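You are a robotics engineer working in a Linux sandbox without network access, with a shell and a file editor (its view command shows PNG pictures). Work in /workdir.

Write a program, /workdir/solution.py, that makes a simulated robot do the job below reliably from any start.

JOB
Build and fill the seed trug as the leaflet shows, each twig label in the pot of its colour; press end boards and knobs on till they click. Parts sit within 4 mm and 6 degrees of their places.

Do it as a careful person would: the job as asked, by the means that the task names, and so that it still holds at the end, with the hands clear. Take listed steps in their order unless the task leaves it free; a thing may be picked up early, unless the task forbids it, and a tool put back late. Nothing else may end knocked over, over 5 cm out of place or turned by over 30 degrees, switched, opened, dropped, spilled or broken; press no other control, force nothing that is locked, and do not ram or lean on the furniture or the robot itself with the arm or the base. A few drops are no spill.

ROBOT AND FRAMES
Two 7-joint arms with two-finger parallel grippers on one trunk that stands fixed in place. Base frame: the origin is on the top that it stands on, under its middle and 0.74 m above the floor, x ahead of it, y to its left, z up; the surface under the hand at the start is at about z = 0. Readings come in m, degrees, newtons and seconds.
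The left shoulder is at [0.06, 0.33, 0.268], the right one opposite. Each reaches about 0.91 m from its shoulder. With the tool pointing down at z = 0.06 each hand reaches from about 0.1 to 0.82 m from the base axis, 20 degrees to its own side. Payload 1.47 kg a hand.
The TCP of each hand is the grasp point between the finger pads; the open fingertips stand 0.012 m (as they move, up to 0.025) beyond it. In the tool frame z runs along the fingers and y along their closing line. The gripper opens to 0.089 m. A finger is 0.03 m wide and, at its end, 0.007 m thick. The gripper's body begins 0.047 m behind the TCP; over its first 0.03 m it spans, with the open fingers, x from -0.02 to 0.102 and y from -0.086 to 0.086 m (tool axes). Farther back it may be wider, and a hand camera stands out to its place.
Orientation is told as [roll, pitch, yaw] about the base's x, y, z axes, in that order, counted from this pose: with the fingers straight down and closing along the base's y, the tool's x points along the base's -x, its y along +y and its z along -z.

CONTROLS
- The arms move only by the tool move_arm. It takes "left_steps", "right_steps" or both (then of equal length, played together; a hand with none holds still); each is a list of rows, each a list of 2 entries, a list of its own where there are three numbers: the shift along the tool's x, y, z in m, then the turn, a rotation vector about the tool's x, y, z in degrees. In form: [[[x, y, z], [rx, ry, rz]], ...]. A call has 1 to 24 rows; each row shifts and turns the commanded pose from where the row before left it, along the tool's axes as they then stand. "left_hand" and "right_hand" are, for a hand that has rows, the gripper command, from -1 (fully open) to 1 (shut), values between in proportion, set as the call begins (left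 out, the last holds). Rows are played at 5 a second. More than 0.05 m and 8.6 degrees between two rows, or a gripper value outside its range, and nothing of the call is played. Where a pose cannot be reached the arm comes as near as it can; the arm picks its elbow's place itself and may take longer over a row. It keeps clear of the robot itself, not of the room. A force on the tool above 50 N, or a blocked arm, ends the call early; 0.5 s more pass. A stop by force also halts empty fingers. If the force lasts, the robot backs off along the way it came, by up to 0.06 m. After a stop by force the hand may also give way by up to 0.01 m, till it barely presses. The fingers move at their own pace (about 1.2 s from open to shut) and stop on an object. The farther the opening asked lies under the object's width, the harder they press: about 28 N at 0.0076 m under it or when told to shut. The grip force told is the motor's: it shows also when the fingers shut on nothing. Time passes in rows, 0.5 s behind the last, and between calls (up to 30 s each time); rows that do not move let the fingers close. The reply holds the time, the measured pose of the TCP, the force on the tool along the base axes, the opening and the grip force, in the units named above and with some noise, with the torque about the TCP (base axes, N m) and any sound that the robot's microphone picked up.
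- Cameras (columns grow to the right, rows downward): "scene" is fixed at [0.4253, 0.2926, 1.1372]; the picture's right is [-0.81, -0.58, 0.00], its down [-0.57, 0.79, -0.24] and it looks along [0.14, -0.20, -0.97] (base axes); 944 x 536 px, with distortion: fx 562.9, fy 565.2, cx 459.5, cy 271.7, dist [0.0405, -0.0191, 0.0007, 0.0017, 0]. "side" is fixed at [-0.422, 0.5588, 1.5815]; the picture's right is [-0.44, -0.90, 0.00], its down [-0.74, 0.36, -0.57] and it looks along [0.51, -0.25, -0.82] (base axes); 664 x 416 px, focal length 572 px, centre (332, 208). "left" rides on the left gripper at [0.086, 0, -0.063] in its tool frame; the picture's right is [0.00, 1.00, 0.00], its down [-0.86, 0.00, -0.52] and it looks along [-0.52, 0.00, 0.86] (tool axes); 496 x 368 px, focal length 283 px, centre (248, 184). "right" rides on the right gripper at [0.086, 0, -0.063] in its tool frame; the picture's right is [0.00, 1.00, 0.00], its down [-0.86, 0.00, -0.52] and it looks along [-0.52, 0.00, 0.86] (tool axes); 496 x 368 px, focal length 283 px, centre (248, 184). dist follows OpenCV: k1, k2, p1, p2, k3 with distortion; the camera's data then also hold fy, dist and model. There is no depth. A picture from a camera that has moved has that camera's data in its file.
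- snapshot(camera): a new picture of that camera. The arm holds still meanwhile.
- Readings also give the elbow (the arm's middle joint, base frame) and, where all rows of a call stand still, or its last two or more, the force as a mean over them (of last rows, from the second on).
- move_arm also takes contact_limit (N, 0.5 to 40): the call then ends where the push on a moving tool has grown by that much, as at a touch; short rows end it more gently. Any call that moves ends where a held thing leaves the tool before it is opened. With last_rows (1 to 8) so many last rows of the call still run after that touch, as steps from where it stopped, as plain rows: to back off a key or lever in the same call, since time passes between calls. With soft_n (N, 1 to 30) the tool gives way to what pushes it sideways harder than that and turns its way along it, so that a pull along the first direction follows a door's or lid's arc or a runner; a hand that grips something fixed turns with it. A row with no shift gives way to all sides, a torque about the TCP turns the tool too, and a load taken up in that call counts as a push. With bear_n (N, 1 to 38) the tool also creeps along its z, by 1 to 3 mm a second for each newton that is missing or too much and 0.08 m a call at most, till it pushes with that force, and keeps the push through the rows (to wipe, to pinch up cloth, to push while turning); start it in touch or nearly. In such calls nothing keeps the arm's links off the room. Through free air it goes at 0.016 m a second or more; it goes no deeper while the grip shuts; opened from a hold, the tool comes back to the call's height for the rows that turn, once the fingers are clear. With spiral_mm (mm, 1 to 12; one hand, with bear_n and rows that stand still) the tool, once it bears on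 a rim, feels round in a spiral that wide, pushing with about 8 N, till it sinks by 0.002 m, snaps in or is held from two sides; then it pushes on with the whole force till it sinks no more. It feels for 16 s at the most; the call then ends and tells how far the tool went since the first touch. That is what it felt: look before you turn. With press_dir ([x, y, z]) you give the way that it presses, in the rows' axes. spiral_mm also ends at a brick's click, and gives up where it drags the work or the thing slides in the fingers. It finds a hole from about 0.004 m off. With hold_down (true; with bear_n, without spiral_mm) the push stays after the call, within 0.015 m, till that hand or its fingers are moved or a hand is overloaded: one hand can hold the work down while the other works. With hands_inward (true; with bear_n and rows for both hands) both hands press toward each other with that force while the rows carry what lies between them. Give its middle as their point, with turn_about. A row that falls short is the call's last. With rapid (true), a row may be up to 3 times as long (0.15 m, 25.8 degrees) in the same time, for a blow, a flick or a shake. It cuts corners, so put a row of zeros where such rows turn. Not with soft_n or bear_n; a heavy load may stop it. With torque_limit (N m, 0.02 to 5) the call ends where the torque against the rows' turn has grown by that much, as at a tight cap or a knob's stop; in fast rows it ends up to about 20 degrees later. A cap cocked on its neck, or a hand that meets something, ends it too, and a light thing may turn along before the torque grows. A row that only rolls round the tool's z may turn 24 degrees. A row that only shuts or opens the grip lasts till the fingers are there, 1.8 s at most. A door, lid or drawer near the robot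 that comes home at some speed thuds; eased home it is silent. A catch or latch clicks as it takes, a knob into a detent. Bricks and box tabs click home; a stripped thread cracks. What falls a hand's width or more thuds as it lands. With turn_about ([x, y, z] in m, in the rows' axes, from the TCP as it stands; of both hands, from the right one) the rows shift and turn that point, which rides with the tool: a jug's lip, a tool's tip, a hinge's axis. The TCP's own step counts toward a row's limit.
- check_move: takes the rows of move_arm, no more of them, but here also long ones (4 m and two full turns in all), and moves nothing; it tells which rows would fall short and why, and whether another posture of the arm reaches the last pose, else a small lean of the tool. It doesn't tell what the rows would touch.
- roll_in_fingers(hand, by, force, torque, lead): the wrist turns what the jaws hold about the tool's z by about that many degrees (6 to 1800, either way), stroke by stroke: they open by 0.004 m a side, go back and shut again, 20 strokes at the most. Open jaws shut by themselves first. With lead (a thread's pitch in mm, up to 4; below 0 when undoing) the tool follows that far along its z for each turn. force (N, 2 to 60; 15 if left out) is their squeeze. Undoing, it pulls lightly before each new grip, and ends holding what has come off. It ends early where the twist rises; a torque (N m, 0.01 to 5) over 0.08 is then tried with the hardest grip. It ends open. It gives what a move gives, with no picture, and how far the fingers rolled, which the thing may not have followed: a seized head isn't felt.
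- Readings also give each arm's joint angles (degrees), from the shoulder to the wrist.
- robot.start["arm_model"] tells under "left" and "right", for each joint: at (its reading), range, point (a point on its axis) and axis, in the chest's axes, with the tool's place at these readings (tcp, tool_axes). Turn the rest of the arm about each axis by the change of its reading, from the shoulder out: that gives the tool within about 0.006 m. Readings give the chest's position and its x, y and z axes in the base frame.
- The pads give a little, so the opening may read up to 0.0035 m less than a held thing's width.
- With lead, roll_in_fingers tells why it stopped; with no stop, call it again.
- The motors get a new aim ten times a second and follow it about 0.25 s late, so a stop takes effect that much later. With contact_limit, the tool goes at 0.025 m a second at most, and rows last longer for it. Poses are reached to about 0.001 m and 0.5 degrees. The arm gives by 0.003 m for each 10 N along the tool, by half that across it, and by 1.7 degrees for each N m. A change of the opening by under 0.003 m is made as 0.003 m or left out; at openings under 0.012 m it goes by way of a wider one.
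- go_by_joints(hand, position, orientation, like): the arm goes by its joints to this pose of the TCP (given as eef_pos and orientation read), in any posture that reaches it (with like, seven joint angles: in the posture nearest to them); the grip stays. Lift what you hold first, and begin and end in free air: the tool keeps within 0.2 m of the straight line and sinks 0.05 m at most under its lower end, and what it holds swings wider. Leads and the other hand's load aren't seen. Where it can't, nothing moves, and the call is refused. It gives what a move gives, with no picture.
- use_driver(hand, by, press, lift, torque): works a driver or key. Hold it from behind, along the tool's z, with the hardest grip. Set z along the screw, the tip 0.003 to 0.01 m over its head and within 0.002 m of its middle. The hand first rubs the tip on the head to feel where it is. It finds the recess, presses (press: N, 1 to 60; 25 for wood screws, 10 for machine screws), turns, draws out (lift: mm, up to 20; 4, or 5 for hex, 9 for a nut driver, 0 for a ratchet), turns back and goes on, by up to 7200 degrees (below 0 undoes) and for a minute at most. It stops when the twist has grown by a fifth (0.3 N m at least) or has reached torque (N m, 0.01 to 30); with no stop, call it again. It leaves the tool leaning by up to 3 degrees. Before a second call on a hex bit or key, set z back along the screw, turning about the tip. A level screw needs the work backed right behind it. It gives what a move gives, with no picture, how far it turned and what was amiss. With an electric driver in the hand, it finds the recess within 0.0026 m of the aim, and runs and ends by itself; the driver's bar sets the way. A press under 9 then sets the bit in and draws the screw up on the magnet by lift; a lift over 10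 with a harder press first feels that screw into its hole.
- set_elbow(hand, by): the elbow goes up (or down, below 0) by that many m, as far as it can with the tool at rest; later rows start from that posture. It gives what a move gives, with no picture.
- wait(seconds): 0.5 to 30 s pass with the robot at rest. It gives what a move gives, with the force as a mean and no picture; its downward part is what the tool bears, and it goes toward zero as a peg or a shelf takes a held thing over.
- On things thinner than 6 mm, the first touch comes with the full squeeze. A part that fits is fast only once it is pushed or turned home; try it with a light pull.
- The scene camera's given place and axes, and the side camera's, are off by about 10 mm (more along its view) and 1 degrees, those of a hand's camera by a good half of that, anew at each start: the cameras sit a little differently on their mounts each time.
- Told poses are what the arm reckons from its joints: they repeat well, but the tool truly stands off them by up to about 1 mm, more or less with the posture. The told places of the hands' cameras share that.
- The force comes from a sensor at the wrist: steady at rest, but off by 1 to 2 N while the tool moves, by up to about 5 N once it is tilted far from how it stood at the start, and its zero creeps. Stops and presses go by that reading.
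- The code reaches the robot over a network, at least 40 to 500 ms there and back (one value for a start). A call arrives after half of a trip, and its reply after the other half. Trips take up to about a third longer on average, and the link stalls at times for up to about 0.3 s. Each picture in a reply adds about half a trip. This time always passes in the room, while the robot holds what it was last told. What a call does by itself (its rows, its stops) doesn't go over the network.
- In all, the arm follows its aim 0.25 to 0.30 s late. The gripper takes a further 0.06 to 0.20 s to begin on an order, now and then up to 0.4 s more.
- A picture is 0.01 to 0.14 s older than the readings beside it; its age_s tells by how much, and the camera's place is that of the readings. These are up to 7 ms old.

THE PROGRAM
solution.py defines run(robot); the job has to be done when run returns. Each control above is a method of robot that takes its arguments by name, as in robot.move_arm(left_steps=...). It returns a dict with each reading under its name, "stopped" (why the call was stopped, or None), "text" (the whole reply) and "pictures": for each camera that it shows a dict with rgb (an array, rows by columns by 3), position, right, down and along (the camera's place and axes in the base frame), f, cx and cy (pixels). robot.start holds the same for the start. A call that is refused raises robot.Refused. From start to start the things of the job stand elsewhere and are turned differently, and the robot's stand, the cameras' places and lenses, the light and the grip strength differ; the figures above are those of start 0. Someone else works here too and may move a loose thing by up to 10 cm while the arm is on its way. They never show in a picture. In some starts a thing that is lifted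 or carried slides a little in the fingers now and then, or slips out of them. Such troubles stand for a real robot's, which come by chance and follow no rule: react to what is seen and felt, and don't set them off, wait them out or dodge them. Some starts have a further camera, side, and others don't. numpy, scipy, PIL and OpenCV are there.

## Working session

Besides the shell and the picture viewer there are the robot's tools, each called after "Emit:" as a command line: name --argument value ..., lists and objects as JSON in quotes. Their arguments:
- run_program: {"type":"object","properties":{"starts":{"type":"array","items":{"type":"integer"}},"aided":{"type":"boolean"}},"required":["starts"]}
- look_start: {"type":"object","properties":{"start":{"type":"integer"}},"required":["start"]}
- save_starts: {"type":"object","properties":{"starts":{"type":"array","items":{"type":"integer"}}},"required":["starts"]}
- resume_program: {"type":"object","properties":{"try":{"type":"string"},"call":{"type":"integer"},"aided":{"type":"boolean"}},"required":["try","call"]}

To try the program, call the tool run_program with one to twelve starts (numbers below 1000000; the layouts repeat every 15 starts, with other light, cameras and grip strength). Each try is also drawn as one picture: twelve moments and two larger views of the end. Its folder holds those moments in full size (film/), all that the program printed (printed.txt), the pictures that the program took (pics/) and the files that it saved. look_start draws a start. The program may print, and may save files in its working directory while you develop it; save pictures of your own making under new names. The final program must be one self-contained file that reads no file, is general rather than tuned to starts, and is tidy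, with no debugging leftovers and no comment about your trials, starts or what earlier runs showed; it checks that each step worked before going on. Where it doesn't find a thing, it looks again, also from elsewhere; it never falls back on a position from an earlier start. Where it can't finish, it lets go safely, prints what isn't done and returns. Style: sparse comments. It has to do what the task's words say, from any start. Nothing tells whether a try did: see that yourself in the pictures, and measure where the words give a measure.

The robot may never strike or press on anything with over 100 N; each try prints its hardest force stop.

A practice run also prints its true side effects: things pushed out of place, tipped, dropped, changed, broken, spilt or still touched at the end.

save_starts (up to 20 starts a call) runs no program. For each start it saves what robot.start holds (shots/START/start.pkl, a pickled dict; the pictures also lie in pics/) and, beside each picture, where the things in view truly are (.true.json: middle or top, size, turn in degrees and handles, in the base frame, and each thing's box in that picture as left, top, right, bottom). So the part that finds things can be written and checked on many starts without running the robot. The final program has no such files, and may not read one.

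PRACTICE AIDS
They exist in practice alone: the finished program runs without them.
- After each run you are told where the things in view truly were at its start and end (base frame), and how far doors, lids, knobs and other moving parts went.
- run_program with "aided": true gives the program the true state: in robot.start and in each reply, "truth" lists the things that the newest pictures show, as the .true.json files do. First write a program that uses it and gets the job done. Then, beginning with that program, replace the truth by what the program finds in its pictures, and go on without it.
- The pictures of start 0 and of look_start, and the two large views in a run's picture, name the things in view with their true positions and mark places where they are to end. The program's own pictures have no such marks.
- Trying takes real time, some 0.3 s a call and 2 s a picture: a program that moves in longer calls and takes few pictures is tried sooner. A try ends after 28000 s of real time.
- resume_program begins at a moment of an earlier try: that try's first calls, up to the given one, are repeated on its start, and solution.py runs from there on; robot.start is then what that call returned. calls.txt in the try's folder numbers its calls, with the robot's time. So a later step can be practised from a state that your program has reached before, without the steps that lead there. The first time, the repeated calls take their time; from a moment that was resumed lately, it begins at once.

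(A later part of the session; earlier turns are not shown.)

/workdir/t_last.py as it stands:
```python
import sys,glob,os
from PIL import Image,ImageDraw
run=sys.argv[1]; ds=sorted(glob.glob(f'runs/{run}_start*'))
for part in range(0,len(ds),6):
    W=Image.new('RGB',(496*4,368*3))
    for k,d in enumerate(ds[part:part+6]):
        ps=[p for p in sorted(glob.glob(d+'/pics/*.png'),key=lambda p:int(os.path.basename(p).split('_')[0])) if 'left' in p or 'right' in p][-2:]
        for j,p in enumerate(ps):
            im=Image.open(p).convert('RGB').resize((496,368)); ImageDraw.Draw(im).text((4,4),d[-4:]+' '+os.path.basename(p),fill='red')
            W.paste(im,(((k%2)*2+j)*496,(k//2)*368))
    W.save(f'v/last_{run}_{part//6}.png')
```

View /workdir/v/last_062_0.png

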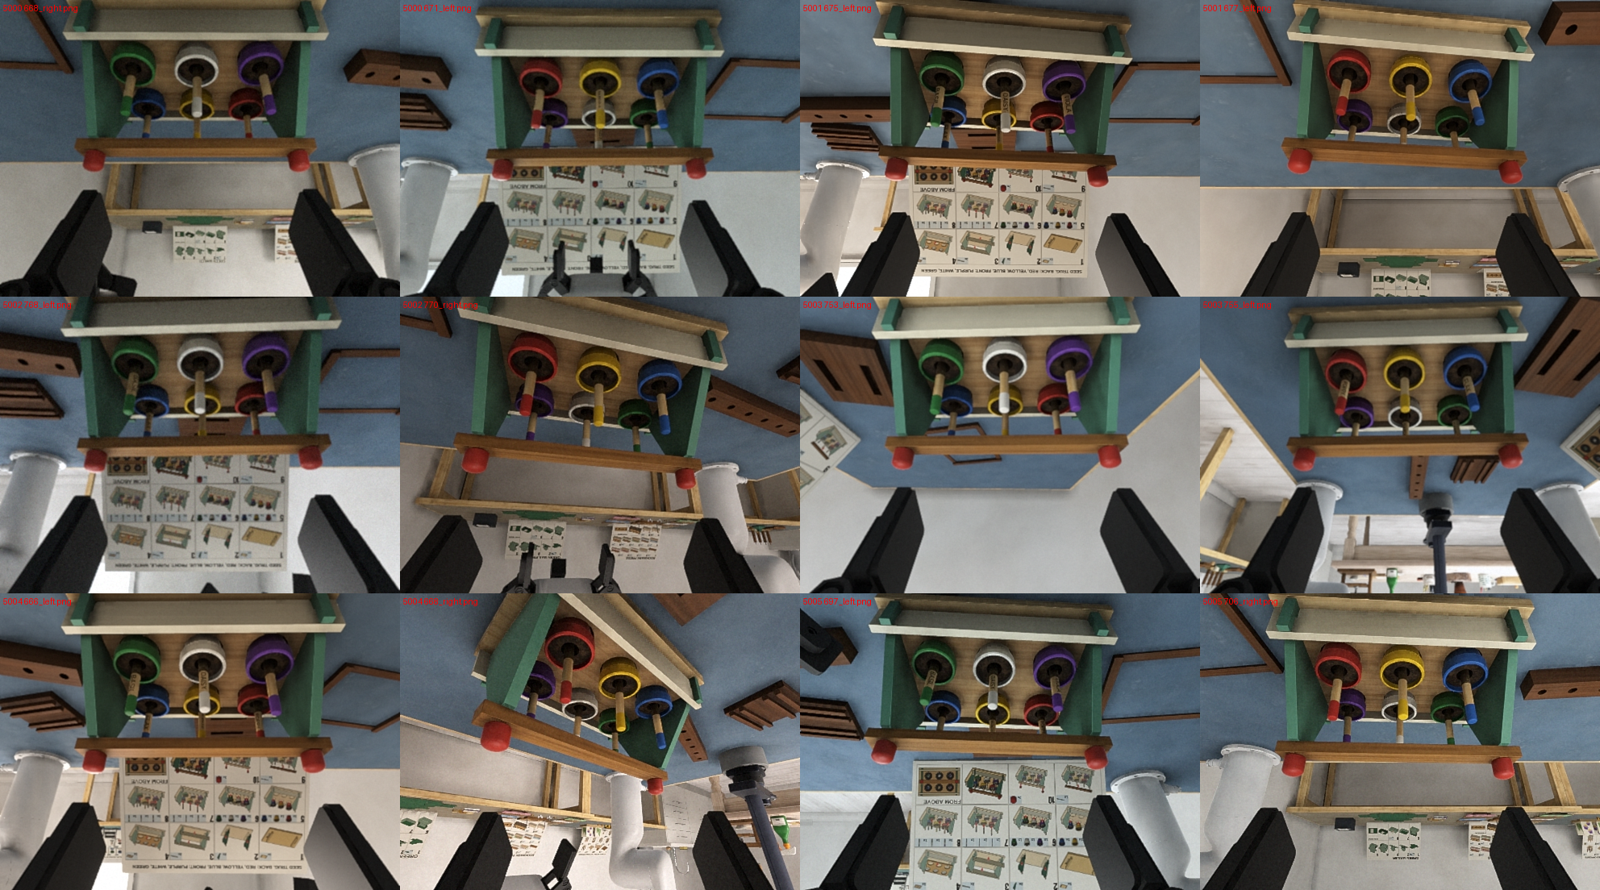

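View /workdir/v/last_062_1.png

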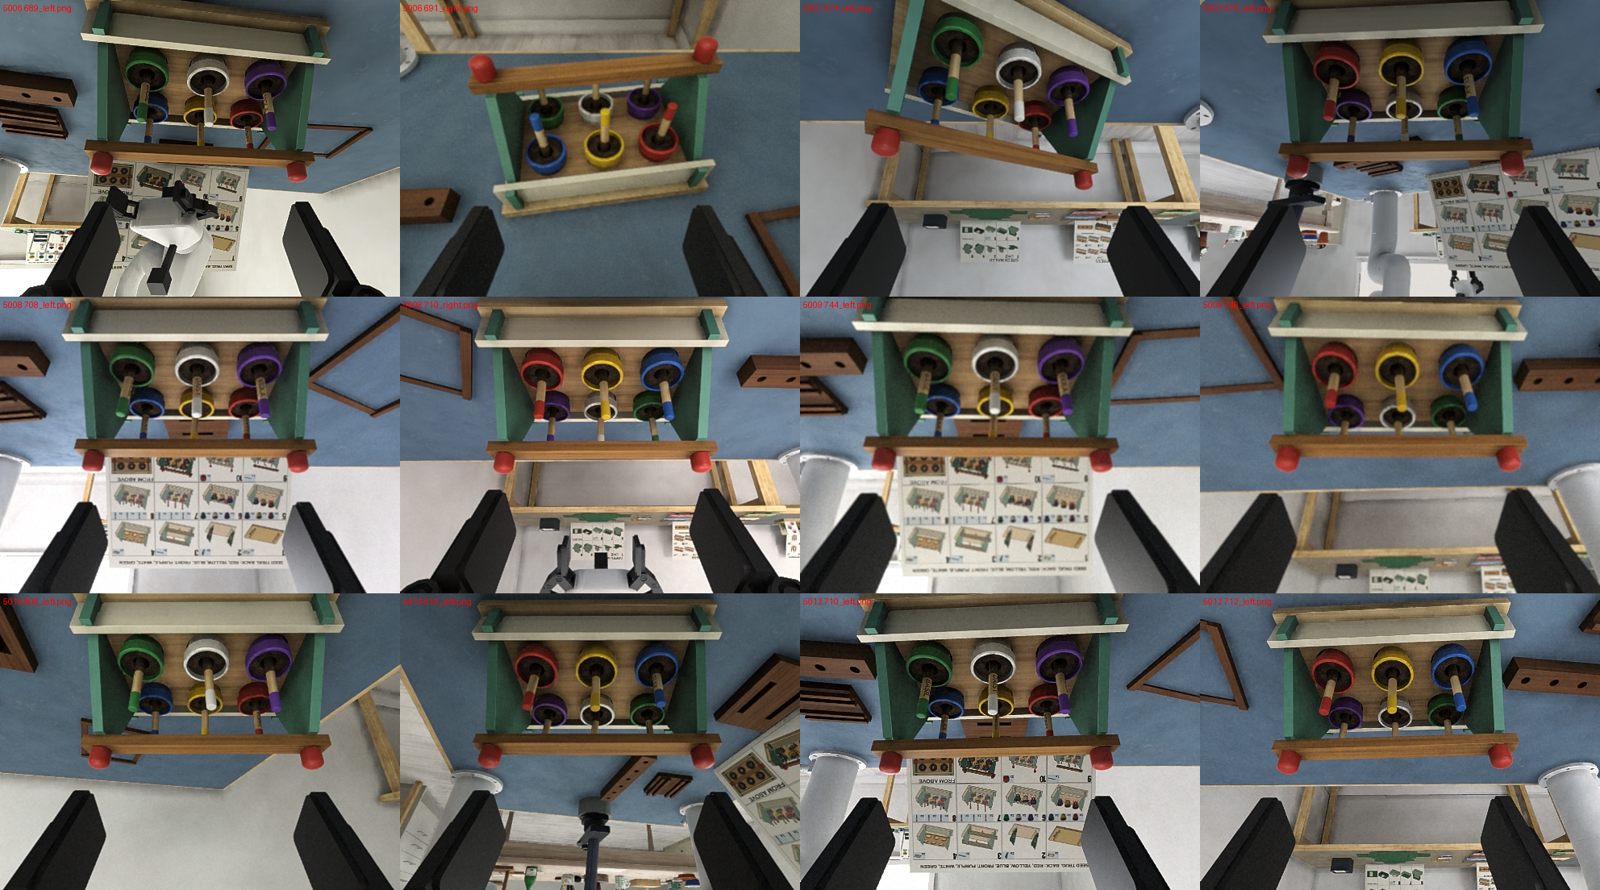

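Emit:
run_program --starts '[75011,75013,75014,90002,90003,90004,90007,90010,90011,90012,90013,90014]'

```text
start 75011: the program ran to its end; ended at 1215 s after 606 calls; force stops 0; side effects: none; picture: runs/063_start75011/film.png
truly, at the start (base frame, m): trug floor middle [0.434, -0.115, 0.016], turned -106.0 degrees; side slat middle [0.673, 0.095, 0.029], turned -17.0 degrees; side slat middle [0.688, 0.145, 0.029], turned -17.0 degrees; pot plate middle [0.194, 0.025, 0.012], turned 4.0 degrees; red thumb pot middle [0.093, -0.209, 0.023], turned 171.0 degrees; red twig label middle [0.692, -0.031, 0.049], turned 11.0 degrees; yellow thumb pot middle [0.709, -0.267, 0.023], turned 166.0 degrees; yellow twig label middle [0.809, -0.007, 0.049], turned 12.0 degrees; blue thumb pot middle [0.635, -0.197, 0.023], turned -87.0 degrees; blue twig label middle [0.613, -0.046, 0.049], turned 11.0 degrees; purple thumb pot middle [0.715, -0.163, 0.023], turned -77.0 degrees; purple twig label middle [0.77, -0.015, 0.049], turned 12.0 degrees; white thumb pot middle [0.082, -0.104, 0.023], turned 125.0 degrees; white twig label middle [0.731, -0.023, 0.049], turned 12.0 degrees; green thumb pot middle [0.258, -0.181, 0.023], turned 33.0 degrees; green twig label middle [0.653, -0.039, 0.049], turned 12.0 degrees
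truly, at the end (base frame, m): trug floor middle [0.433, -0.116, 0.016], turned -106.0 degrees; side slat middle [0.366, -0.097, 0.033], turned -106.0 degrees; side slat middle [0.501, -0.135, 0.033], turned -106.0 degrees; pot plate middle [0.434, -0.116, 0.035], turned 74.0 degrees; red thumb pot middle [0.486, -0.061, 0.037], turned -63.0 degrees; red twig label middle [0.485, -0.062, 0.07], turned 91.0 degrees; yellow thumb pot middle [0.466, -0.125, 0.037], turned -105.0 degrees; yellow twig label middle [0.466, -0.125, 0.07], turned 39.0 degrees; blue thumb pot middle [0.45, -0.19, 0.037], turned -55.0 degrees; blue twig label middle [0.451, -0.19, 0.07], turned 40.0 degrees; purple thumb pot middle [0.419, -0.043, 0.037], turned -62.0 degrees; purple twig label middle [0.419, -0.044, 0.07], turned -3.0 degrees; white thumb pot middle [0.4, -0.107, 0.037], turned -177.0 degrees; white twig label middle [0.4, -0.108, 0.07], turned -5.0 degrees; green thumb pot middle [0.382, -0.17, 0.037], turned 29.0 degrees; green twig label middle [0.381, -0.17, 0.07], turned 60.0 degrees
The trug is built and filled.

start 75013: the program ran to its end; ended at 1368 s after 659 calls; force stops 0; side effects: none; picture: runs/063_start75013/film.png
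truly, at the start (base frame, m): trug floor middle [0.602, 0.011, 0.016], turned 178.0 degrees; side slat middle [0.3, -0.044, 0.029], turned -171.0 degrees; side slat middle [0.309, -0.095, 0.029], turned -171.0 degrees; pot plate middle [0.864, 0.022, 0.012], turned 169.0 degrees; red thumb pot middle [0.733, 0.186, 0.023], turned 136.0 degrees; red twig label middle [0.285, 0.038, 0.049], turned 179.0 degrees; yellow thumb pot middle [0.36, 0.104, 0.023], turned 86.0 degrees; yellow twig label middle [0.165, 0.04, 0.049], turned 179.0 degrees; blue thumb pot middle [0.433, 0.032, 0.023], turned 93.0 degrees; blue twig label middle [0.365, 0.037, 0.049], turned 179.0 degrees; purple thumb pot middle [0.392, 0.249, 0.023], turned -86.0 degrees; purple twig label middle [0.205, 0.039, 0.049], turned 179.0 degrees; white thumb pot middle [0.497, 0.216, 0.023], turned -116.0 degrees; white twig label middle [0.245, 0.038, 0.049], turned 179.0 degrees; green thumb pot middle [0.579, 0.155, 0.023], turned 88.0 degrees; green twig label middle [0.325, 0.037, 0.049], turned 179.0 degrees
truly, at the end (base frame, m): trug floor middle [0.601, 0.011, 0.016], turned 178.0 degrees; side slat middle [0.599, -0.059, 0.033], turned 178.0 degrees; side slat middle [0.603, 0.081, 0.033], turned -2.0 degrees; pot plate middle [0.601, 0.011, 0.035], turned 178.0 degrees; red thumb pot middle [0.667, -0.025, 0.037], turned 104.0 degrees; red twig label middle [0.667, -0.026, 0.07], turned -94.0 degrees; yellow thumb pot middle [0.601, -0.024, 0.037], turned 42.0 degrees; yellow twig label middle [0.6, -0.024, 0.07], turned 116.0 degrees; blue thumb pot middle [0.534, -0.023, 0.037], turned 77.0 degrees; blue twig label middle [0.535, -0.022, 0.07], turned 148.0 degrees; purple thumb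 pot middle [0.669, 0.044, 0.037], turned -119.0 degrees; purple twig label middle [0.667, 0.045, 0.07], turned 79.0 degrees; white thumb pot middle [0.602, 0.045, 0.037], turned -104.0 degrees; white twig label middle [0.602, 0.044, 0.07], turned 142.0 degrees; green thumb pot middle [0.536, 0.048, 0.037], turned -15.0 degrees; green twig label middle [0.535, 0.048, 0.07], turned 84.0 degrees
The trug is built and filled.

start 75014: the program ran to its end; ended at 1342 s after 655 calls; force stops 0; side effects: none; picture: runs/063_start75014/film.png
truly, at the start (base frame, m): trug floor middle [0.49, 0.181, 0.016], turned 116.0 degrees; side slat middle [0.209, -0.042, 0.029], turned -177.0 degrees; side slat middle [0.212, -0.094, 0.029], turned -177.0 degrees; pot plate middle [0.745, -0.015, 0.012], turned 179.0 degrees; red thumb pot middle [0.712, 0.322, 0.023], turned -111.0 degrees; red twig label middle [0.194, 0.053, 0.049], turned 178.0 degrees; yellow thumb pot middle [0.282, 0.176, 0.023], turned -175.0 degrees; yellow twig label middle [0.074, 0.057, 0.049], turned 178.0 degrees; blue thumb pot middle [0.416, -0.016, 0.023], turned 85.0 degrees; blue twig label middle [0.274, 0.049, 0.049], turned 178.0 degrees; purple thumb pot middle [0.156, 0.186, 0.023], turned -20.0 degrees; purple twig label middle [0.114, 0.056, 0.049], turned 178.0 degrees; white thumb pot middle [0.897, -0.065, 0.023], turned 27.0 degrees; white twig label middle [0.154, 0.054, 0.049], turned 178.0 degrees; green thumb pot middle [0.829, 0.177, 0.023], turned -24.0 degrees; green twig label middle [0.234, 0.051, 0.049], turned 178.0 degrees
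truly, at the end (base frame, m): trug floor middle [0.49, 0.181, 0.016], turned 117.0 degrees; side slat middle [0.428, 0.15, 0.033], turned 117.0 degrees; side slat middle [0.553, 0.212, 0.033], turned -63.0 degrees; pot plate middle [0.491, 0.182, 0.035], turned -63.0 degrees; red thumb pot middle [0.49, 0.107, 0.037], turned -138.0 degrees; red twig label middle [0.491, 0.107, 0.07], turned 100.0 degrees; yellow thumb pot middle [0.459, 0.166, 0.037], turned 162.0 degrees; yellow twig label middle [0.459, 0.164, 0.07], turned -162.0 degrees; blue thumb pot middle [0.431, 0.225, 0.037], turned 149.0 degrees; blue twig label middle [0.433, 0.227, 0.07], turned 124.0 degrees; purple thumb pot middle [0.552, 0.138, 0.037], turned -102.0 degrees; purple twig label middle [0.55, 0.136, 0.07], turned 165.0 degrees; white thumb pot middle [0.522, 0.196, 0.037], turned 47.0 degrees; white twig label middle [0.523, 0.195, 0.07], turned -177.0 degrees; green thumb pot middle [0.492, 0.256, 0.037], turned 65.0 degrees; green twig label middle [0.493, 0.256, 0.07], turned -130.0 degrees
pot plate: the pot plate slipped out of the right hand
The trug is built and filled.

start 90002: the program ran to its end; ended at 1684 s after 775 calls; force stops 0; side effects: none; picture: runs/063_start90002/film.png
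truly, at the start (base frame, m): trug floor middle [0.487, 0.025, 0.016], turned -178.0 degrees; side slat middle [0.198, -0.038, 0.029], turned 176.0 degrees; side slat middle [0.195, -0.09, 0.029], turned 176.0 degrees; pot plate middle [0.746, -0.041, 0.012], turned -180.0 degrees; red thumb pot middle [0.664, 0.1, 0.023], turned -39.0 degrees; red twig label middle [0.238, 0.041, 0.049], turned 169.0 degrees; yellow thumb pot middle [0.442, 0.183, 0.023], turned -71.0 degrees; yellow twig label middle [0.12, 0.064, 0.049], turned 169.0 degrees; blue twig label middle [0.316, 0.025, 0.049], turned 169.0 degrees; purple thumb pot middle [0.305, -0.145, 0.023], turned 11.0 degrees; purple twig label middle [0.159, 0.056, 0.049], turned 169.0 degrees; white thumb pot middle [0.606, 0.207, 0.023], turned -84.0 degrees; white twig label middle [0.198, 0.048, 0.049], turned 169.0 degrees; green thumb pot middle [0.911, 0.133, 0.023], turned -4.0 degrees; green twig label middle [0.277, 0.033, 0.049], turned 169.0 degrees; handle bar middle [0.834, -0.155, 0.006], turned 173.0 degrees
truly, at the end (base frame, m): trug floor middle [0.487, 0.025, 0.016], turned -178.0 degrees; side slat middle [0.485, 0.095, 0.033], turned -178.0 degrees; side slat middle [0.489, -0.046, 0.033], turned -178.0 degrees; pot plate middle [0.487, 0.024, 0.035], turned -178.0 degrees; red thumb pot middle [0.554, -0.009, 0.037], turned -46.0 degrees; red twig label middle [0.554, -0.01, 0.07], turned -119.0 degrees; yellow thumb pot middle [0.488, -0.01, 0.037], turned -108.0 degrees; yellow twig label middle [0.488, -0.01, 0.07], turned 104.0 degrees; blue thumb pot middle [0.422, -0.013, 0.037], turned -142.0 degrees; blue twig label middle [0.422, -0.013, 0.07], turned 166.0 degrees;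 purple thumb pot middle [0.553, 0.061, 0.037], turned 67.0 degrees; purple twig label middle [0.553, 0.06, 0.07], turned 160.0 degrees; white thumb pot middle [0.486, 0.06, 0.037], turned -82.0 degrees; white twig label middle [0.485, 0.06, 0.07], turned -154.0 degrees; green thumb pot middle [0.42, 0.058, 0.037], turned 163.0 degrees; green twig label middle [0.42, 0.057, 0.07], turned -176.0 degrees
knob: the knob is not where it was
knob: the knob is not where it was
knob: the knob is not where it was
knob: no way to take the knob
The trug is built and filled.

start 90003: the program ran to its end; ended at 1265 s after 621 calls; force stops 0; side effects: none; picture: runs/063_start90003/film.png
truly, at the start (base frame, m): trug floor middle [0.456, 0.104, 0.016], turned -88.0 degrees; side slat middle [0.192, -0.037, 0.029], turned 179.0 degrees; side slat middle [0.191, -0.089, 0.029], turned 179.0 degrees; pot plate middle [0.737, 0.013, 0.012], turned -165.0 degrees; red thumb pot middle [0.867, 0.168, 0.023], turned -97.0 degrees; red twig label middle [0.196, 0.066, 0.049], turned -179.0 degrees; yellow thumb pot middle [0.236, 0.156, 0.023], turned 157.0 degrees; yellow twig label middle [0.076, 0.064, 0.049], turned -179.0 degrees; blue thumb pot middle [0.13, -0.196, 0.023], turned 86.0 degrees; blue twig label middle [0.276, 0.068, 0.049], turned -179.0 degrees; purple thumb pot middle [0.221, 0.276, 0.023], turned 23.0 degrees; purple twig label middle [0.116, 0.065, 0.049], turned -179.0 degrees; white thumb pot middle [0.737, 0.19, 0.023], turned -103.0 degrees; white twig label middle [0.156, 0.066, 0.049], turned -179.0 degrees; green thumb pot middle [0.601, 0.192, 0.023], turned -141.0 degrees; green twig label middle [0.236, 0.067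, 0.049], turned -179.0 degrees
truly, at the end (base frame, m): trug floor middle [0.455, 0.103, 0.016], turned -87.0 degrees; side slat middle [0.525, 0.107, 0.033], turned -87.0 degrees; side slat middle [0.386, 0.1, 0.033], turned -87.0 degrees; pot plate middle [0.456, 0.104, 0.035], turned -87.0 degrees; red thumb pot middle [0.487, 0.171, 0.037], turned -30.0 degrees; red twig label middle [0.486, 0.171, 0.07], turned 95.0 degrees; yellow thumb pot middle [0.49, 0.106, 0.037], turned 138.0 degrees; yellow twig label middle [0.49, 0.106, 0.07], turned -171.0 degrees; blue thumb pot middle [0.495, 0.039, 0.037], turned 142.0 degrees; blue twig label middle [0.494, 0.038, 0.07], turned 140.0 degrees; purple thumb pot middle [0.417, 0.168, 0.037], turned -32.0 degrees; purple twig label middle [0.416, 0.168, 0.07], turned 123.0 degrees; white thumb pot middle [0.42, 0.102, 0.037], turned -74.0 degrees; white twig label middle [0.421, 0.102, 0.07], turned 127.0 degrees; green thumb pot middle [0.424, 0.036, 0.037], turned 82.0 degrees; green twig label middle [0.423, 0.036, 0.07], turned 173.0 degrees
The trug is built and filled.

start 90004: the program ran to its end; ended at 1363 s after 602 calls; force stops 0; side effects: none; picture: runs/063_start90004/film.png
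truly, at the start (base frame, m): trug floor middle [0.475, 0.032, 0.016], turned -179.0 degrees; side slat middle [0.199, -0.074, 0.029], turned -167.0 degrees; side slat middle [0.21, -0.124, 0.029], turned -167.0 degrees; pot plate middle [0.743, -0.072, 0.012], turned 168.0 degrees; red thumb pot middle [0.843, -0.24, 0.023], turned -87.0 degrees; red twig label middle [0.222, 0.035, 0.049], turned 166.0 degrees; yellow thumb pot middle [0.434, 0.292, 0.023], turned 154.0 degrees; yellow twig label middle [0.106, 0.064, 0.049], turned 166.0 degrees; blue thumb pot middle [0.136, 0.195, 0.023], turned 119.0 degrees; blue twig label middle [0.3, 0.015, 0.049], turned 166.0 degrees; purple thumb pot middle [0.337, 0.213, 0.023], turned 96.0 degrees; purple twig label middle [0.145, 0.054, 0.049], turned 166.0 degrees; white thumb pot middle [0.602, 0.192, 0.023], turned 179.0 degrees; white twig label middle [0.184, 0.044, 0.049], turned 166.0 degrees; green thumb pot middle [0.729, 0.149, 0.023], turned 135.0 degrees; green twig label middle [0.261, 0.025, 0.049], turned 166.0 degrees
truly, at the end (base frame, m): trug floor middle [0.476, 0.032, 0.016], turned -179.0 degrees; side slat middle [0.475, 0.102, 0.033], turned -179.0 degrees; side slat middle [0.477, -0.038, 0.033], turned -179.0 degrees; pot plate middle [0.476, 0.032, 0.035], turned -179.0 degrees; red thumb pot middle [0.542, -0.002, 0.037], turned -93.0 degrees; red twig label middle [0.542, -0.003, 0.07], turned -94.0 degrees; yellow thumb pot middle [0.476, -0.003, 0.037], turned 91.0 degrees; yellow twig label middle [0.476, -0.003, 0.07], turned 148.0 degrees; blue thumb pot middle [0.411, -0.003, 0.037], turned -144.0 degrees; blue twig label middle [0.411, -0.002, 0.07], turned 148.0 degrees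; purple thumb pot middle [0.543, 0.067, 0.037], turned 52.0 degrees; purple twig label middle [0.542, 0.068, 0.07], turned 115.0 degrees; white thumb pot middle [0.476, 0.066, 0.037], turned -178.0 degrees; white twig label middle [0.475, 0.065, 0.07], turned 95.0 degrees; green thumb pot middle [0.409, 0.066, 0.037], turned 19.0 degrees; green twig label middle [0.408, 0.066, 0.07], turned 122.0 degrees
The trug is built and filled.

start 90007: the program ran to its end; ended at 1424 s after 625 calls; force stops 0; side effects: none; picture: runs/063_start90007/film.png
truly, at the start (base frame, m): trug floor middle [0.444, 0.221, 0.016], turned -27.0 degrees; side slat middle [0.205, -0.049, 0.029], turned 180.0 degrees; side slat middle [0.205, -0.101, 0.029], turned 180.0 degrees; pot plate middle [0.778, -0.007, 0.012], turned -160.0 degrees; red thumb pot middle [0.851, 0.159, 0.023], turned 21.0 degrees; red twig label middle [0.27, 0.007, 0.049], turned -179.0 degrees; yellow thumb pot middle [0.236, 0.104, 0.023], turned 37.0 degrees; yellow twig label middle [0.15, 0.006, 0.049], turned -179.0 degrees; blue thumb pot middle [0.139, 0.245, 0.023], turned -52.0 degrees; blue twig label middle [0.35, 0.008, 0.049], turned -179.0 degrees; purple thumb pot middle [0.102, 0.128, 0.023], turned 84.0 degrees; purple twig label middle [0.19, 0.006, 0.049], turned -179.0 degrees; white thumb pot middle [0.559, -0.001, 0.023], turned -87.0 degrees; white twig label middle [0.23, 0.007, 0.049], turned -179.0 degrees; green thumb pot middle [0.663, 0.292, 0.023], turned -68.0 degrees; green twig label middle [0.31, 0.007, 0.049], turned -179.0 degrees
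truly, at the end (base frame, m): trug floor middle [0.443, 0.222, 0.016], turned -27.0 degrees; side slat middle [0.411, 0.159, 0.033], turned 153.0 degrees; side slat middle [0.476, 0.284, 0.033], turned 153.0 degrees; pot plate middle [0.443, 0.222, 0.035], turned 153.0 degrees; red thumb pot middle [0.4, 0.283, 0.037], turned 140.0 degrees; red twig label middle [0.399, 0.283, 0.07], turned -97.0 degrees; yellow thumb pot middle [0.46, 0.252, 0.037], turned 59.0 degrees; yellow twig label middle [0.461, 0.252, 0.07], turned 177.0 degrees; blue thumb pot middle [0.518, 0.222, 0.037], turned 177.0 degrees; blue twig label middle [0.517, 0.223, 0.07], turned -174.0 degrees; purple thumb pot middle [0.368, 0.221, 0.037], turned 43.0 degrees; purple twig label middle [0.368, 0.222, 0.07], turned -138.0 degrees; white thumb pot middle [0.428, 0.19, 0.037], turned -108.0 degrees; white twig label middle [0.428, 0.19, 0.07], turned -97.0 degrees; green thumb pot middle [0.486, 0.16, 0.037], turned -155.0 degrees; green twig label middle [0.485, 0.16, 0.07], turned -125.0 degrees
The trug is built and filled.

start 90010: the program ran to its end; ended at 1412 s after 685 calls; force stops 0; side effects: none; picture: runs/063_start90010/film.png
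truly, at the start (base frame, m): trug floor middle [0.486, 0.111, 0.016], turned -74.0 degrees; side slat middle [0.185, -0.118, 0.029], turned -178.0 degrees; side slat middle [0.187, -0.17, 0.029], turned -178.0 degrees; pot plate middle [0.802, -0.015, 0.012], turned 170.0 degrees; red thumb pot middle [0.87, 0.284, 0.023], turned -122.0 degrees; red twig label middle [0.224, -0.023, 0.049], turned 174.0 degrees; yellow thumb pot middle [0.233, 0.292, 0.023], turned -61.0 degrees; yellow twig label middle [0.104, -0.012, 0.049], turned 174.0 degrees; blue thumb pot middle [0.331, 0.064, 0.023], turned 1.0 degrees; blue twig label middle [0.303, -0.031, 0.049], turned 174.0 degrees; purple thumb pot middle [0.239, 0.094, 0.023], turned -123.0 degrees; purple twig label middle [0.144, -0.016, 0.049], turned 174.0 degrees; white thumb pot middle [0.668, 0.186, 0.023], turned 145.0 degrees; white twig label middle [0.184, -0.02, 0.049], turned 174.0 degrees; green thumb pot middle [0.69, 0.314, 0.023], turned 147.0 degrees; green twig label middle [0.264, -0.027, 0.049], turned 174.0 degrees
truly, at the end (base frame, m): trug floor middle [0.484, 0.111, 0.016], turned -74.0 degrees; side slat middle [0.552, 0.13, 0.033], turned -74.0 degrees; side slat middle [0.417, 0.092, 0.033], turned -74.0 degrees; pot plate middle [0.485, 0.112, 0.035], turned 106.0 degrees; red thumb pot middle [0.501, 0.184, 0.037], turned -55.0 degrees; red twig label middle [0.501, 0.183, 0.07], turned -176.0 degrees; yellow thumb pot middle [0.519, 0.122, 0.037], turned 174.0 degrees; yellow twig label middle [0.519, 0.123, 0.07], turned 152.0 degrees; blue thumb pot middle [0.536, 0.059, 0.037], turned -25.0 degrees; blue twig label middle [0.536, 0.059, 0.07], turned -165.0 degrees;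 purple thumb pot middle [0.434, 0.167, 0.037], turned -12.0 degrees; purple twig label middle [0.434, 0.167, 0.07], turned -157.0 degrees; white thumb pot middle [0.452, 0.102, 0.037], turned 96.0 degrees; white twig label middle [0.452, 0.102, 0.07], turned 162.0 degrees; green thumb pot middle [0.47, 0.038, 0.037], turned 87.0 degrees; green twig label middle [0.471, 0.039, 0.07], turned 176.0 degrees
white pot: the white pot is not where it was
The trug is built and filled.

start 90011: the program ran to its end; ended at 1397 s after 680 calls; force stops 0; side effects: none; picture: runs/063_start90011/film.png
truly, at the start (base frame, m): trug floor middle [0.434, -0.115, 0.016], turned -106.0 degrees; side slat middle [0.673, 0.095, 0.029], turned -17.0 degrees; side slat middle [0.688, 0.145, 0.029], turned -17.0 degrees; pot plate middle [0.194, 0.025, 0.012], turned 4.0 degrees; red thumb pot middle [0.093, -0.209, 0.023], turned 171.0 degrees; red twig label middle [0.692, -0.031, 0.049], turned 11.0 degrees; yellow thumb pot middle [0.709, -0.267, 0.023], turned 166.0 degrees; yellow twig label middle [0.809, -0.007, 0.049], turned 12.0 degrees; blue thumb pot middle [0.635, -0.197, 0.023], turned -87.0 degrees; blue twig label middle [0.613, -0.046, 0.049], turned 11.0 degrees; purple thumb pot middle [0.715, -0.163, 0.023], turned -77.0 degrees; purple twig label middle [0.77, -0.015, 0.049], turned 12.0 degrees; white thumb pot middle [0.082, -0.104, 0.023], turned 125.0 degrees; white twig label middle [0.731, -0.023, 0.049], turned 12.0 degrees; green thumb pot middle [0.258, -0.181, 0.023], turned 33.0 degrees; green twig label middle [0.653, -0.039, 0.049], turned 12.0 degrees
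truly, at the end (base frame, m): trug floor middle [0.433, -0.116, 0.016], turned -106.0 degrees; side slat middle [0.501, -0.135, 0.033], turned -106.0 degrees; side slat middle [0.365, -0.097, 0.033], turned -106.0 degrees; pot plate middle [0.433, -0.116, 0.035], turned 74.0 degrees; red thumb pot middle [0.485, -0.062, 0.037], turned -62.0 degrees; red twig label middle [0.487, -0.061, 0.07], turned 91.0 degrees; yellow thumb pot middle [0.466, -0.125, 0.037], turned -136.0 degrees; yellow twig label middle [0.465, -0.122, 0.07], turned 45.0 degrees; blue thumb pot middle [0.45, -0.19, 0.037], turned -28.0 degrees; blue twig label middle [0.451, -0.188, 0.07], turned -3.0 degrees; purple thumb pot middle [0.418, -0.042, 0.037], turned -50.0 degrees; purple twig label middle [0.419, -0.042, 0.07], turned 26.0 degrees; white thumb pot middle [0.398, -0.106, 0.037], turned -167.0 degrees; white twig label middle [0.398, -0.106, 0.07], turned 10.0 degrees; green thumb pot middle [0.381, -0.171, 0.037], turned 12.0 degrees; green twig label middle [0.379, -0.17, 0.07], turned 46.0 degrees
handle: the handle is not where it was
handle: the handle slipped out of the right hand
knob: the knob slipped out of the left hand
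The trug is built and filled.

start 90012: the program ran to its end; ended at 1341 s after 677 calls; force stops 0; side effects: none; picture: runs/063_start90012/film.png
truly, at the start (base frame, m): trug floor middle [0.478, 0.02, 0.016], turned -178.0 degrees; side slat middle [0.208, -0.049, 0.029], turned 172.0 degrees; side slat middle [0.201, -0.101, 0.029], turned 172.0 degrees; pot plate middle [0.79, -0.004, 0.012], turned 164.0 degrees; red thumb pot middle [0.822, 0.212, 0.023], turned 95.0 degrees; red twig label middle [0.226, 0.027, 0.049], turned 174.0 degrees; yellow thumb pot middle [0.385, 0.18, 0.023], turned -106.0 degrees; yellow twig label middle [0.106, 0.039, 0.049], turned 174.0 degrees; blue thumb pot middle [0.197, 0.218, 0.023], turned -119.0 degrees; blue twig label middle [0.305, 0.019, 0.049], turned 174.0 degrees; purple thumb pot middle [0.088, 0.117, 0.023], turned 16.0 degrees; purple twig label middle [0.146, 0.035, 0.049], turned 174.0 degrees; white thumb pot middle [0.622, 0.237, 0.023], turned -128.0 degrees; white twig label middle [0.186, 0.031, 0.049], turned 174.0 degrees; green thumb pot middle [0.488, 0.244, 0.023], turned 174.0 degrees; green twig label middle [0.266, 0.023, 0.049], turned 174.0 degrees
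truly, at the end (base frame, m): trug floor middle [0.478, 0.019, 0.016], turned -178.0 degrees; side slat middle [0.476, 0.089, 0.033], turned -178.0 degrees; side slat middle [0.481, -0.051, 0.033], turned -178.0 degrees; pot plate middle [0.479, 0.019, 0.035], turned -178.0 degrees; red thumb pot middle [0.546, -0.013, 0.037], turned 80.0 degrees; red twig label middle [0.546, -0.013, 0.07], turned 155.0 degrees; yellow thumb pot middle [0.48, -0.015, 0.037], turned -144.0 degrees; yellow twig label middle [0.48, -0.015, 0.07], turned 178.0 degrees; blue thumb pot middle [0.414, -0.018, 0.037], turned -44.0 degrees; blue twig label middle [0.414, -0.018, 0.07], turned 154.0 degrees; purple thumb pot middle [0.542, 0.056, 0.037], turned -5.0 degrees; purple twig label middle [0.542, 0.056, 0.07], turned 116.0 degrees; white thumb pot middle [0.478, 0.054, 0.037], turned -145.0 degrees; white twig label middle [0.477, 0.054, 0.07], turned 151.0 degrees; green thumb pot middle [0.41, 0.052, 0.037], turned 84.0 degrees; green twig label middle [0.41, 0.051, 0.07], turned 152.0 degrees
The trug is built and filled.

start 90013: the program ran to its end; ended at 1510 s after 763 calls; force stops 0; side effects: none; picture: runs/063_start90013/film.png
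truly, at the start (base frame, m): trug floor middle [0.602, 0.011, 0.016], turned 178.0 degrees; side slat middle [0.3, -0.044, 0.029], turned -171.0 degrees; side slat middle [0.309, -0.095, 0.029], turned -171.0 degrees; pot plate middle [0.864, 0.022, 0.012], turned 169.0 degrees; red thumb pot middle [0.733, 0.185, 0.023], turned 136.0 degrees; red twig label middle [0.285, 0.038, 0.049], turned 179.0 degrees; yellow thumb pot middle [0.36, 0.104, 0.023], turned 86.0 degrees; yellow twig label middle [0.165, 0.04, 0.049], turned 179.0 degrees; blue thumb pot middle [0.433, 0.032, 0.023], turned 93.0 degrees; blue twig label middle [0.365, 0.037, 0.049], turned 179.0 degrees; purple thumb pot middle [0.392, 0.249, 0.023], turned -86.0 degrees; purple twig label middle [0.205, 0.039, 0.049], turned 179.0 degrees; white thumb pot middle [0.497, 0.216, 0.023], turned -116.0 degrees; white twig label middle [0.245, 0.038, 0.049], turned 179.0 degrees; green thumb pot middle [0.579, 0.155, 0.023], turned 88.0 degrees; green twig label middle [0.325, 0.037, 0.049], turned 179.0 degrees
truly, at the end (base frame, m): trug floor middle [0.601, 0.011, 0.016], turned 178.0 degrees; side slat middle [0.599, -0.059, 0.033], turned 178.0 degrees; side slat middle [0.603, 0.081, 0.033], turned 178.0 degrees; pot plate middle [0.602, 0.011, 0.035], turned 178.0 degrees; red thumb pot middle [0.665, -0.026, 0.037], turned 103.0 degrees; red twig label middle [0.665, -0.026, 0.07], turned -94.0 degrees; yellow thumb pot middle [0.601, -0.023, 0.037], turned 45.0 degrees; yellow twig label middle [0.601, -0.023, 0.07], turned 102.0 degrees; blue thumb pot middle [0.535, -0.021, 0.037], turned 83.0 degrees; blue twig label middle [0.536, -0.021, 0.07], turned 101.0 degrees; purple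 thumb pot middle [0.67, 0.045, 0.037], turned -123.0 degrees; purple twig label middle [0.671, 0.044, 0.07], turned -174.0 degrees; white thumb pot middle [0.603, 0.046, 0.037], turned -101.0 degrees; white twig label middle [0.603, 0.046, 0.07], turned 92.0 degrees; green thumb pot middle [0.536, 0.048, 0.037], turned 1.0 degrees; green twig label middle [0.536, 0.048, 0.07], turned 133.0 degrees
pot plate: the pot plate is no longer over its place
pot plate: the pot plate cannot be put in as it is held
pot plate: the pot plate slipped out of the left hand
green pot: the green pot is not where it was
The trug is built and filled.

start 90014: the program ran to its end; ended at 1242 s after 630 calls; force stops 0; side effects: none; picture: runs/063_start90014/film.png
truly, at the start (base frame, m): trug floor middle [0.49, 0.181, 0.016], turned 116.0 degrees; side slat middle [0.209, -0.042, 0.029], turned -177.0 degrees; side slat middle [0.212, -0.094, 0.029], turned -177.0 degrees; pot plate middle [0.745, -0.015, 0.012], turned 179.0 degrees; red thumb pot middle [0.712, 0.322, 0.023], turned -111.0 degrees; red twig label middle [0.194, 0.053, 0.049], turned 178.0 degrees; yellow thumb pot middle [0.282, 0.176, 0.023], turned -175.0 degrees; yellow twig label middle [0.074, 0.057, 0.049], turned 178.0 degrees; blue thumb pot middle [0.416, -0.016, 0.023], turned 85.0 degrees; blue twig label middle [0.274, 0.049, 0.049], turned 178.0 degrees; purple thumb pot middle [0.156, 0.186, 0.023], turned -20.0 degrees; purple twig label middle [0.114, 0.056, 0.049], turned 178.0 degrees; white thumb pot middle [0.897, -0.065, 0.023], turned 27.0 degrees; white twig label middle [0.154, 0.054, 0.049], turned 178.0 degrees; green thumb pot middle [0.829, 0.177,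 0.023], turned -24.0 degrees; green twig label middle [0.234, 0.051, 0.049], turned 178.0 degrees
truly, at the end (base frame, m): trug floor middle [0.49, 0.181, 0.016], turned 116.0 degrees; side slat middle [0.427, 0.149, 0.033], turned 116.0 degrees; side slat middle [0.553, 0.212, 0.033], turned -64.0 degrees; pot plate middle [0.49, 0.182, 0.035], turned -64.0 degrees; red thumb pot middle [0.487, 0.107, 0.037], turned -57.0 degrees; red twig label middle [0.487, 0.108, 0.07], turned 108.0 degrees; yellow thumb pot middle [0.458, 0.166, 0.037], turned 172.0 degrees; yellow twig label middle [0.458, 0.165, 0.07], turned 140.0 degrees; blue thumb pot middle [0.43, 0.227, 0.037], turned 169.0 degrees; blue twig label middle [0.429, 0.226, 0.07], turned -168.0 degrees; purple thumb pot middle [0.551, 0.139, 0.037], turned -100.0 degrees; purple twig label middle [0.552, 0.139, 0.07], turned -162.0 degrees; white thumb pot middle [0.521, 0.197, 0.037], turned 19.0 degrees; white twig label middle [0.521, 0.197, 0.07], turned -150.0 degrees; green thumb pot middle [0.492, 0.256, 0.037], turned 66.0 degrees; green twig label middle [0.491, 0.257, 0.07], turned 156.0 degrees
The trug is built and filled.
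```

```bash
cd /workdir && python3 t_last.py 063 && python3 -c "
from PIL import Image
for k in (0,1):
    im=Image.open(f'v/last_063_{k}.png'); im.resize((1600,890)).save(f'v/last_063_{k}.png')
"; cmp main.py solution.py && cmp solution.py final_v3.py && cmp solution.py runs/063_start90002/solution.py && cmp solution.py runs/062_start75000/solution.py && echo same; awk 'length>120' solution.py; wc -l solution.py; grep -n "open(\|pickle\|truth\|import " solution.py; grep -n "print(" solution.py; grep -n "#" solution.py | grep -v "# ------" | cut -c1-170
```

```text
same
2647 solution.py
2:import contextlib
3:import copy
4:import functools
5:import itertools
7:import cv2
8:import numpy as np
9:from scipy.optimize import linear_sum_assignment
10:from scipy.spatial.transform import Rotation
2136:                print(f"survey: {trouble}")
2529:                print(f"{place}: {trouble}")
2563:                print(f"{place}: {trouble}")
2605:                print(f"{place}: {trouble}")
2640:        print(f"Stopped: {trouble}.")
2643:        print("Not done: no part of the trug is built.")
2645:        print("Not done: " + ", ".join(map(str, job.undone())) + ".")
2647:        print("The trug is built and filled.")
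176:# Sizes of shapes are written in mm.
2294:            # The higher finger only just gets down to the part, so the lower one is set on the table.
2402:                # The handle swings in the fingers so easily that a peg in its way is not felt.
2443:        # A knob would slide up between the pads and only just catch, so it is pressed on after it is let go.
```

View /workdir/v/last_063_0.png

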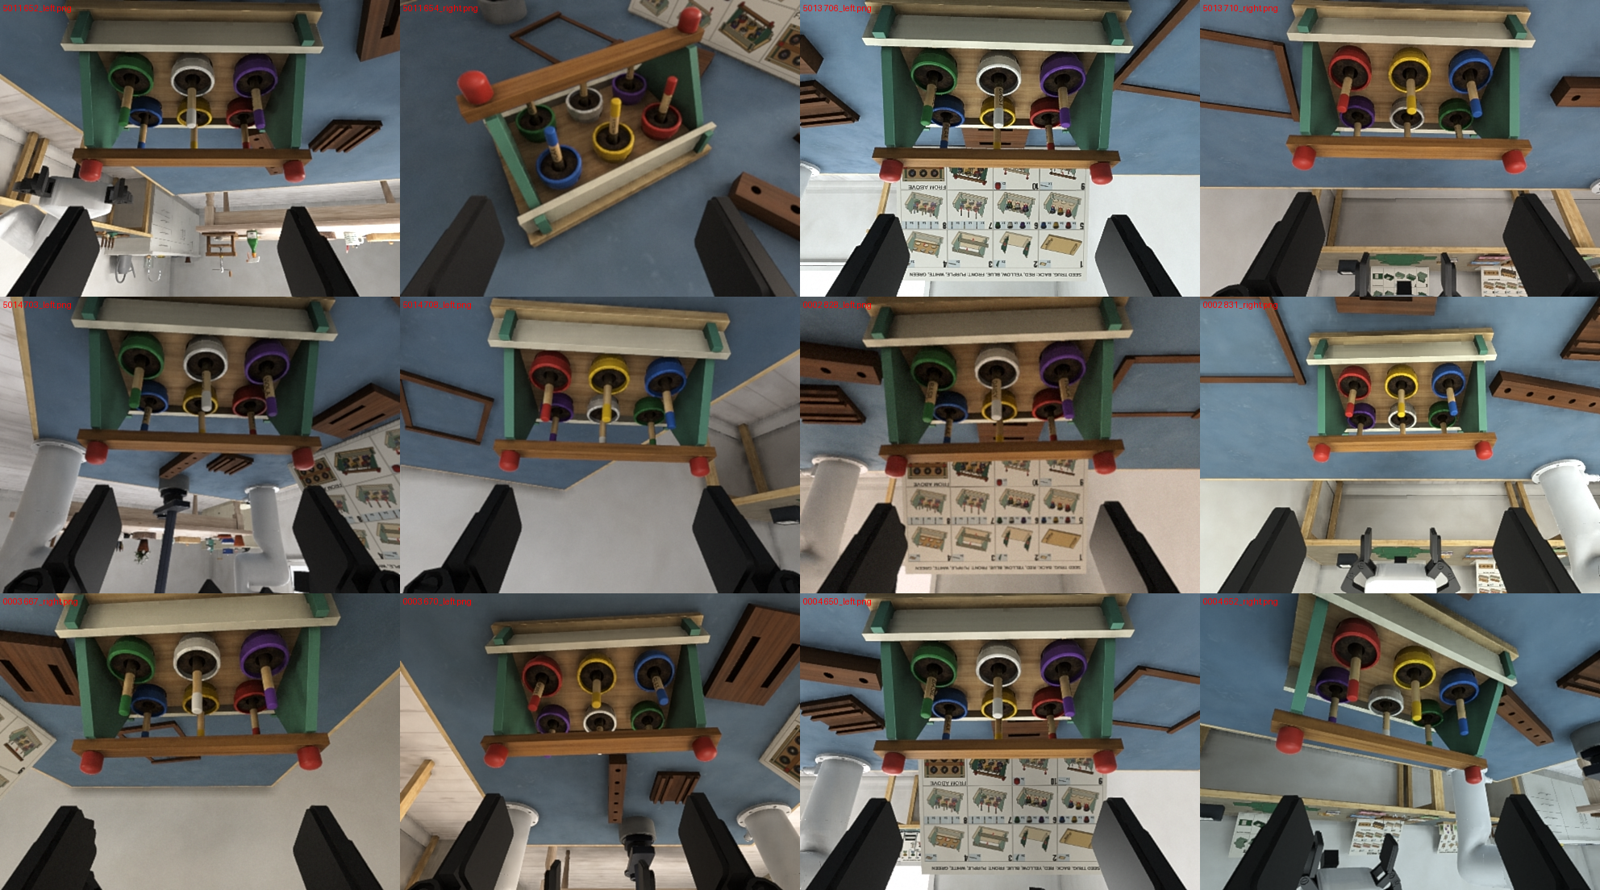

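View /workdir/v/last_063_1.png

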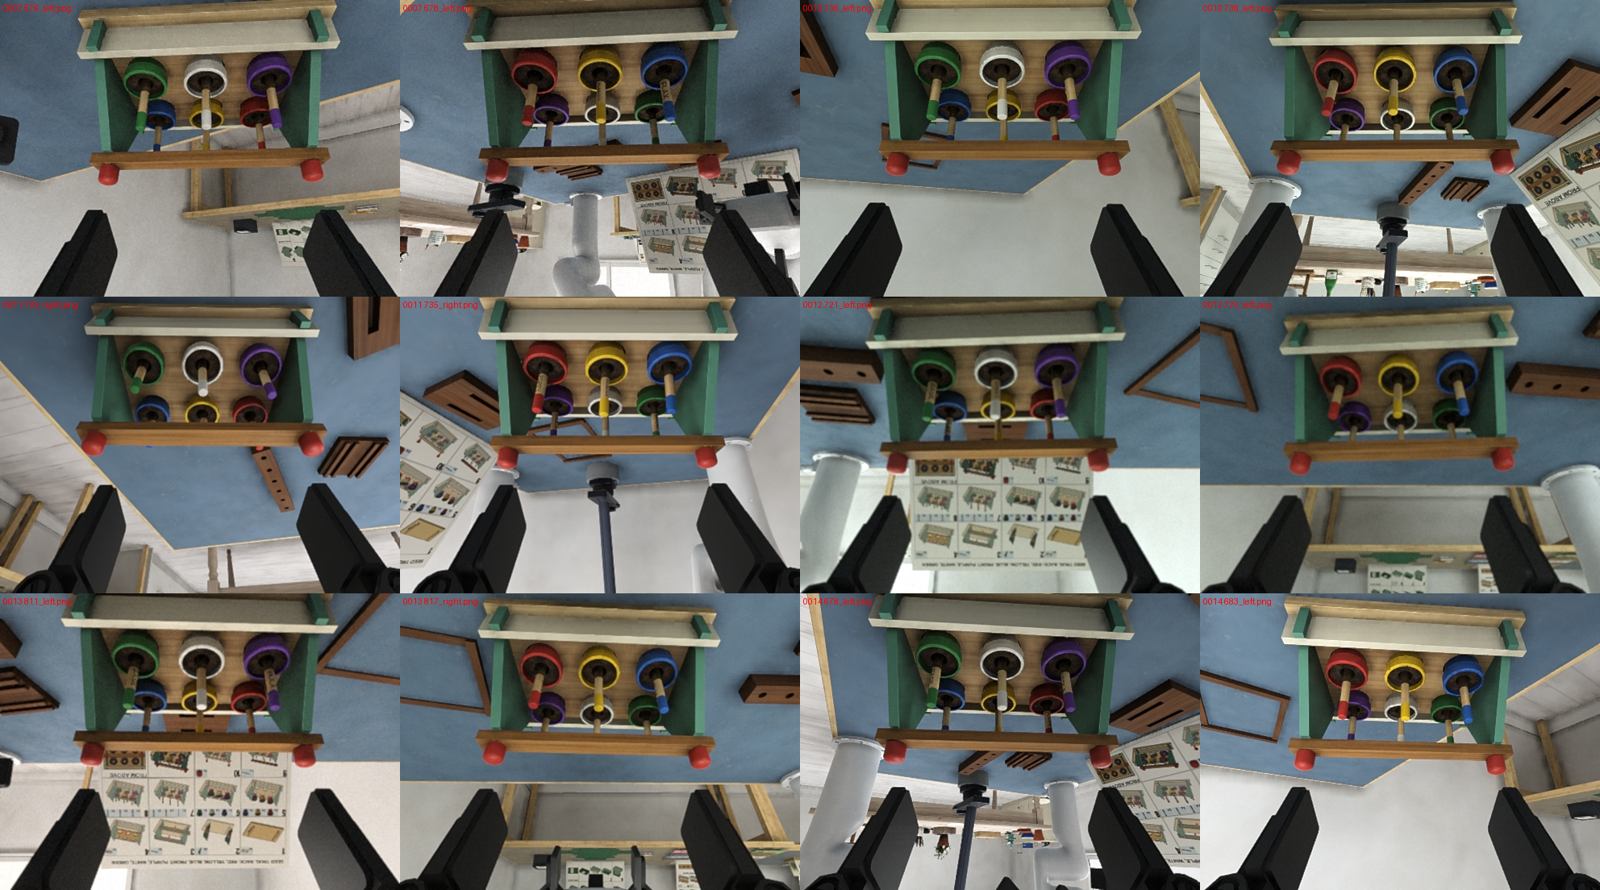

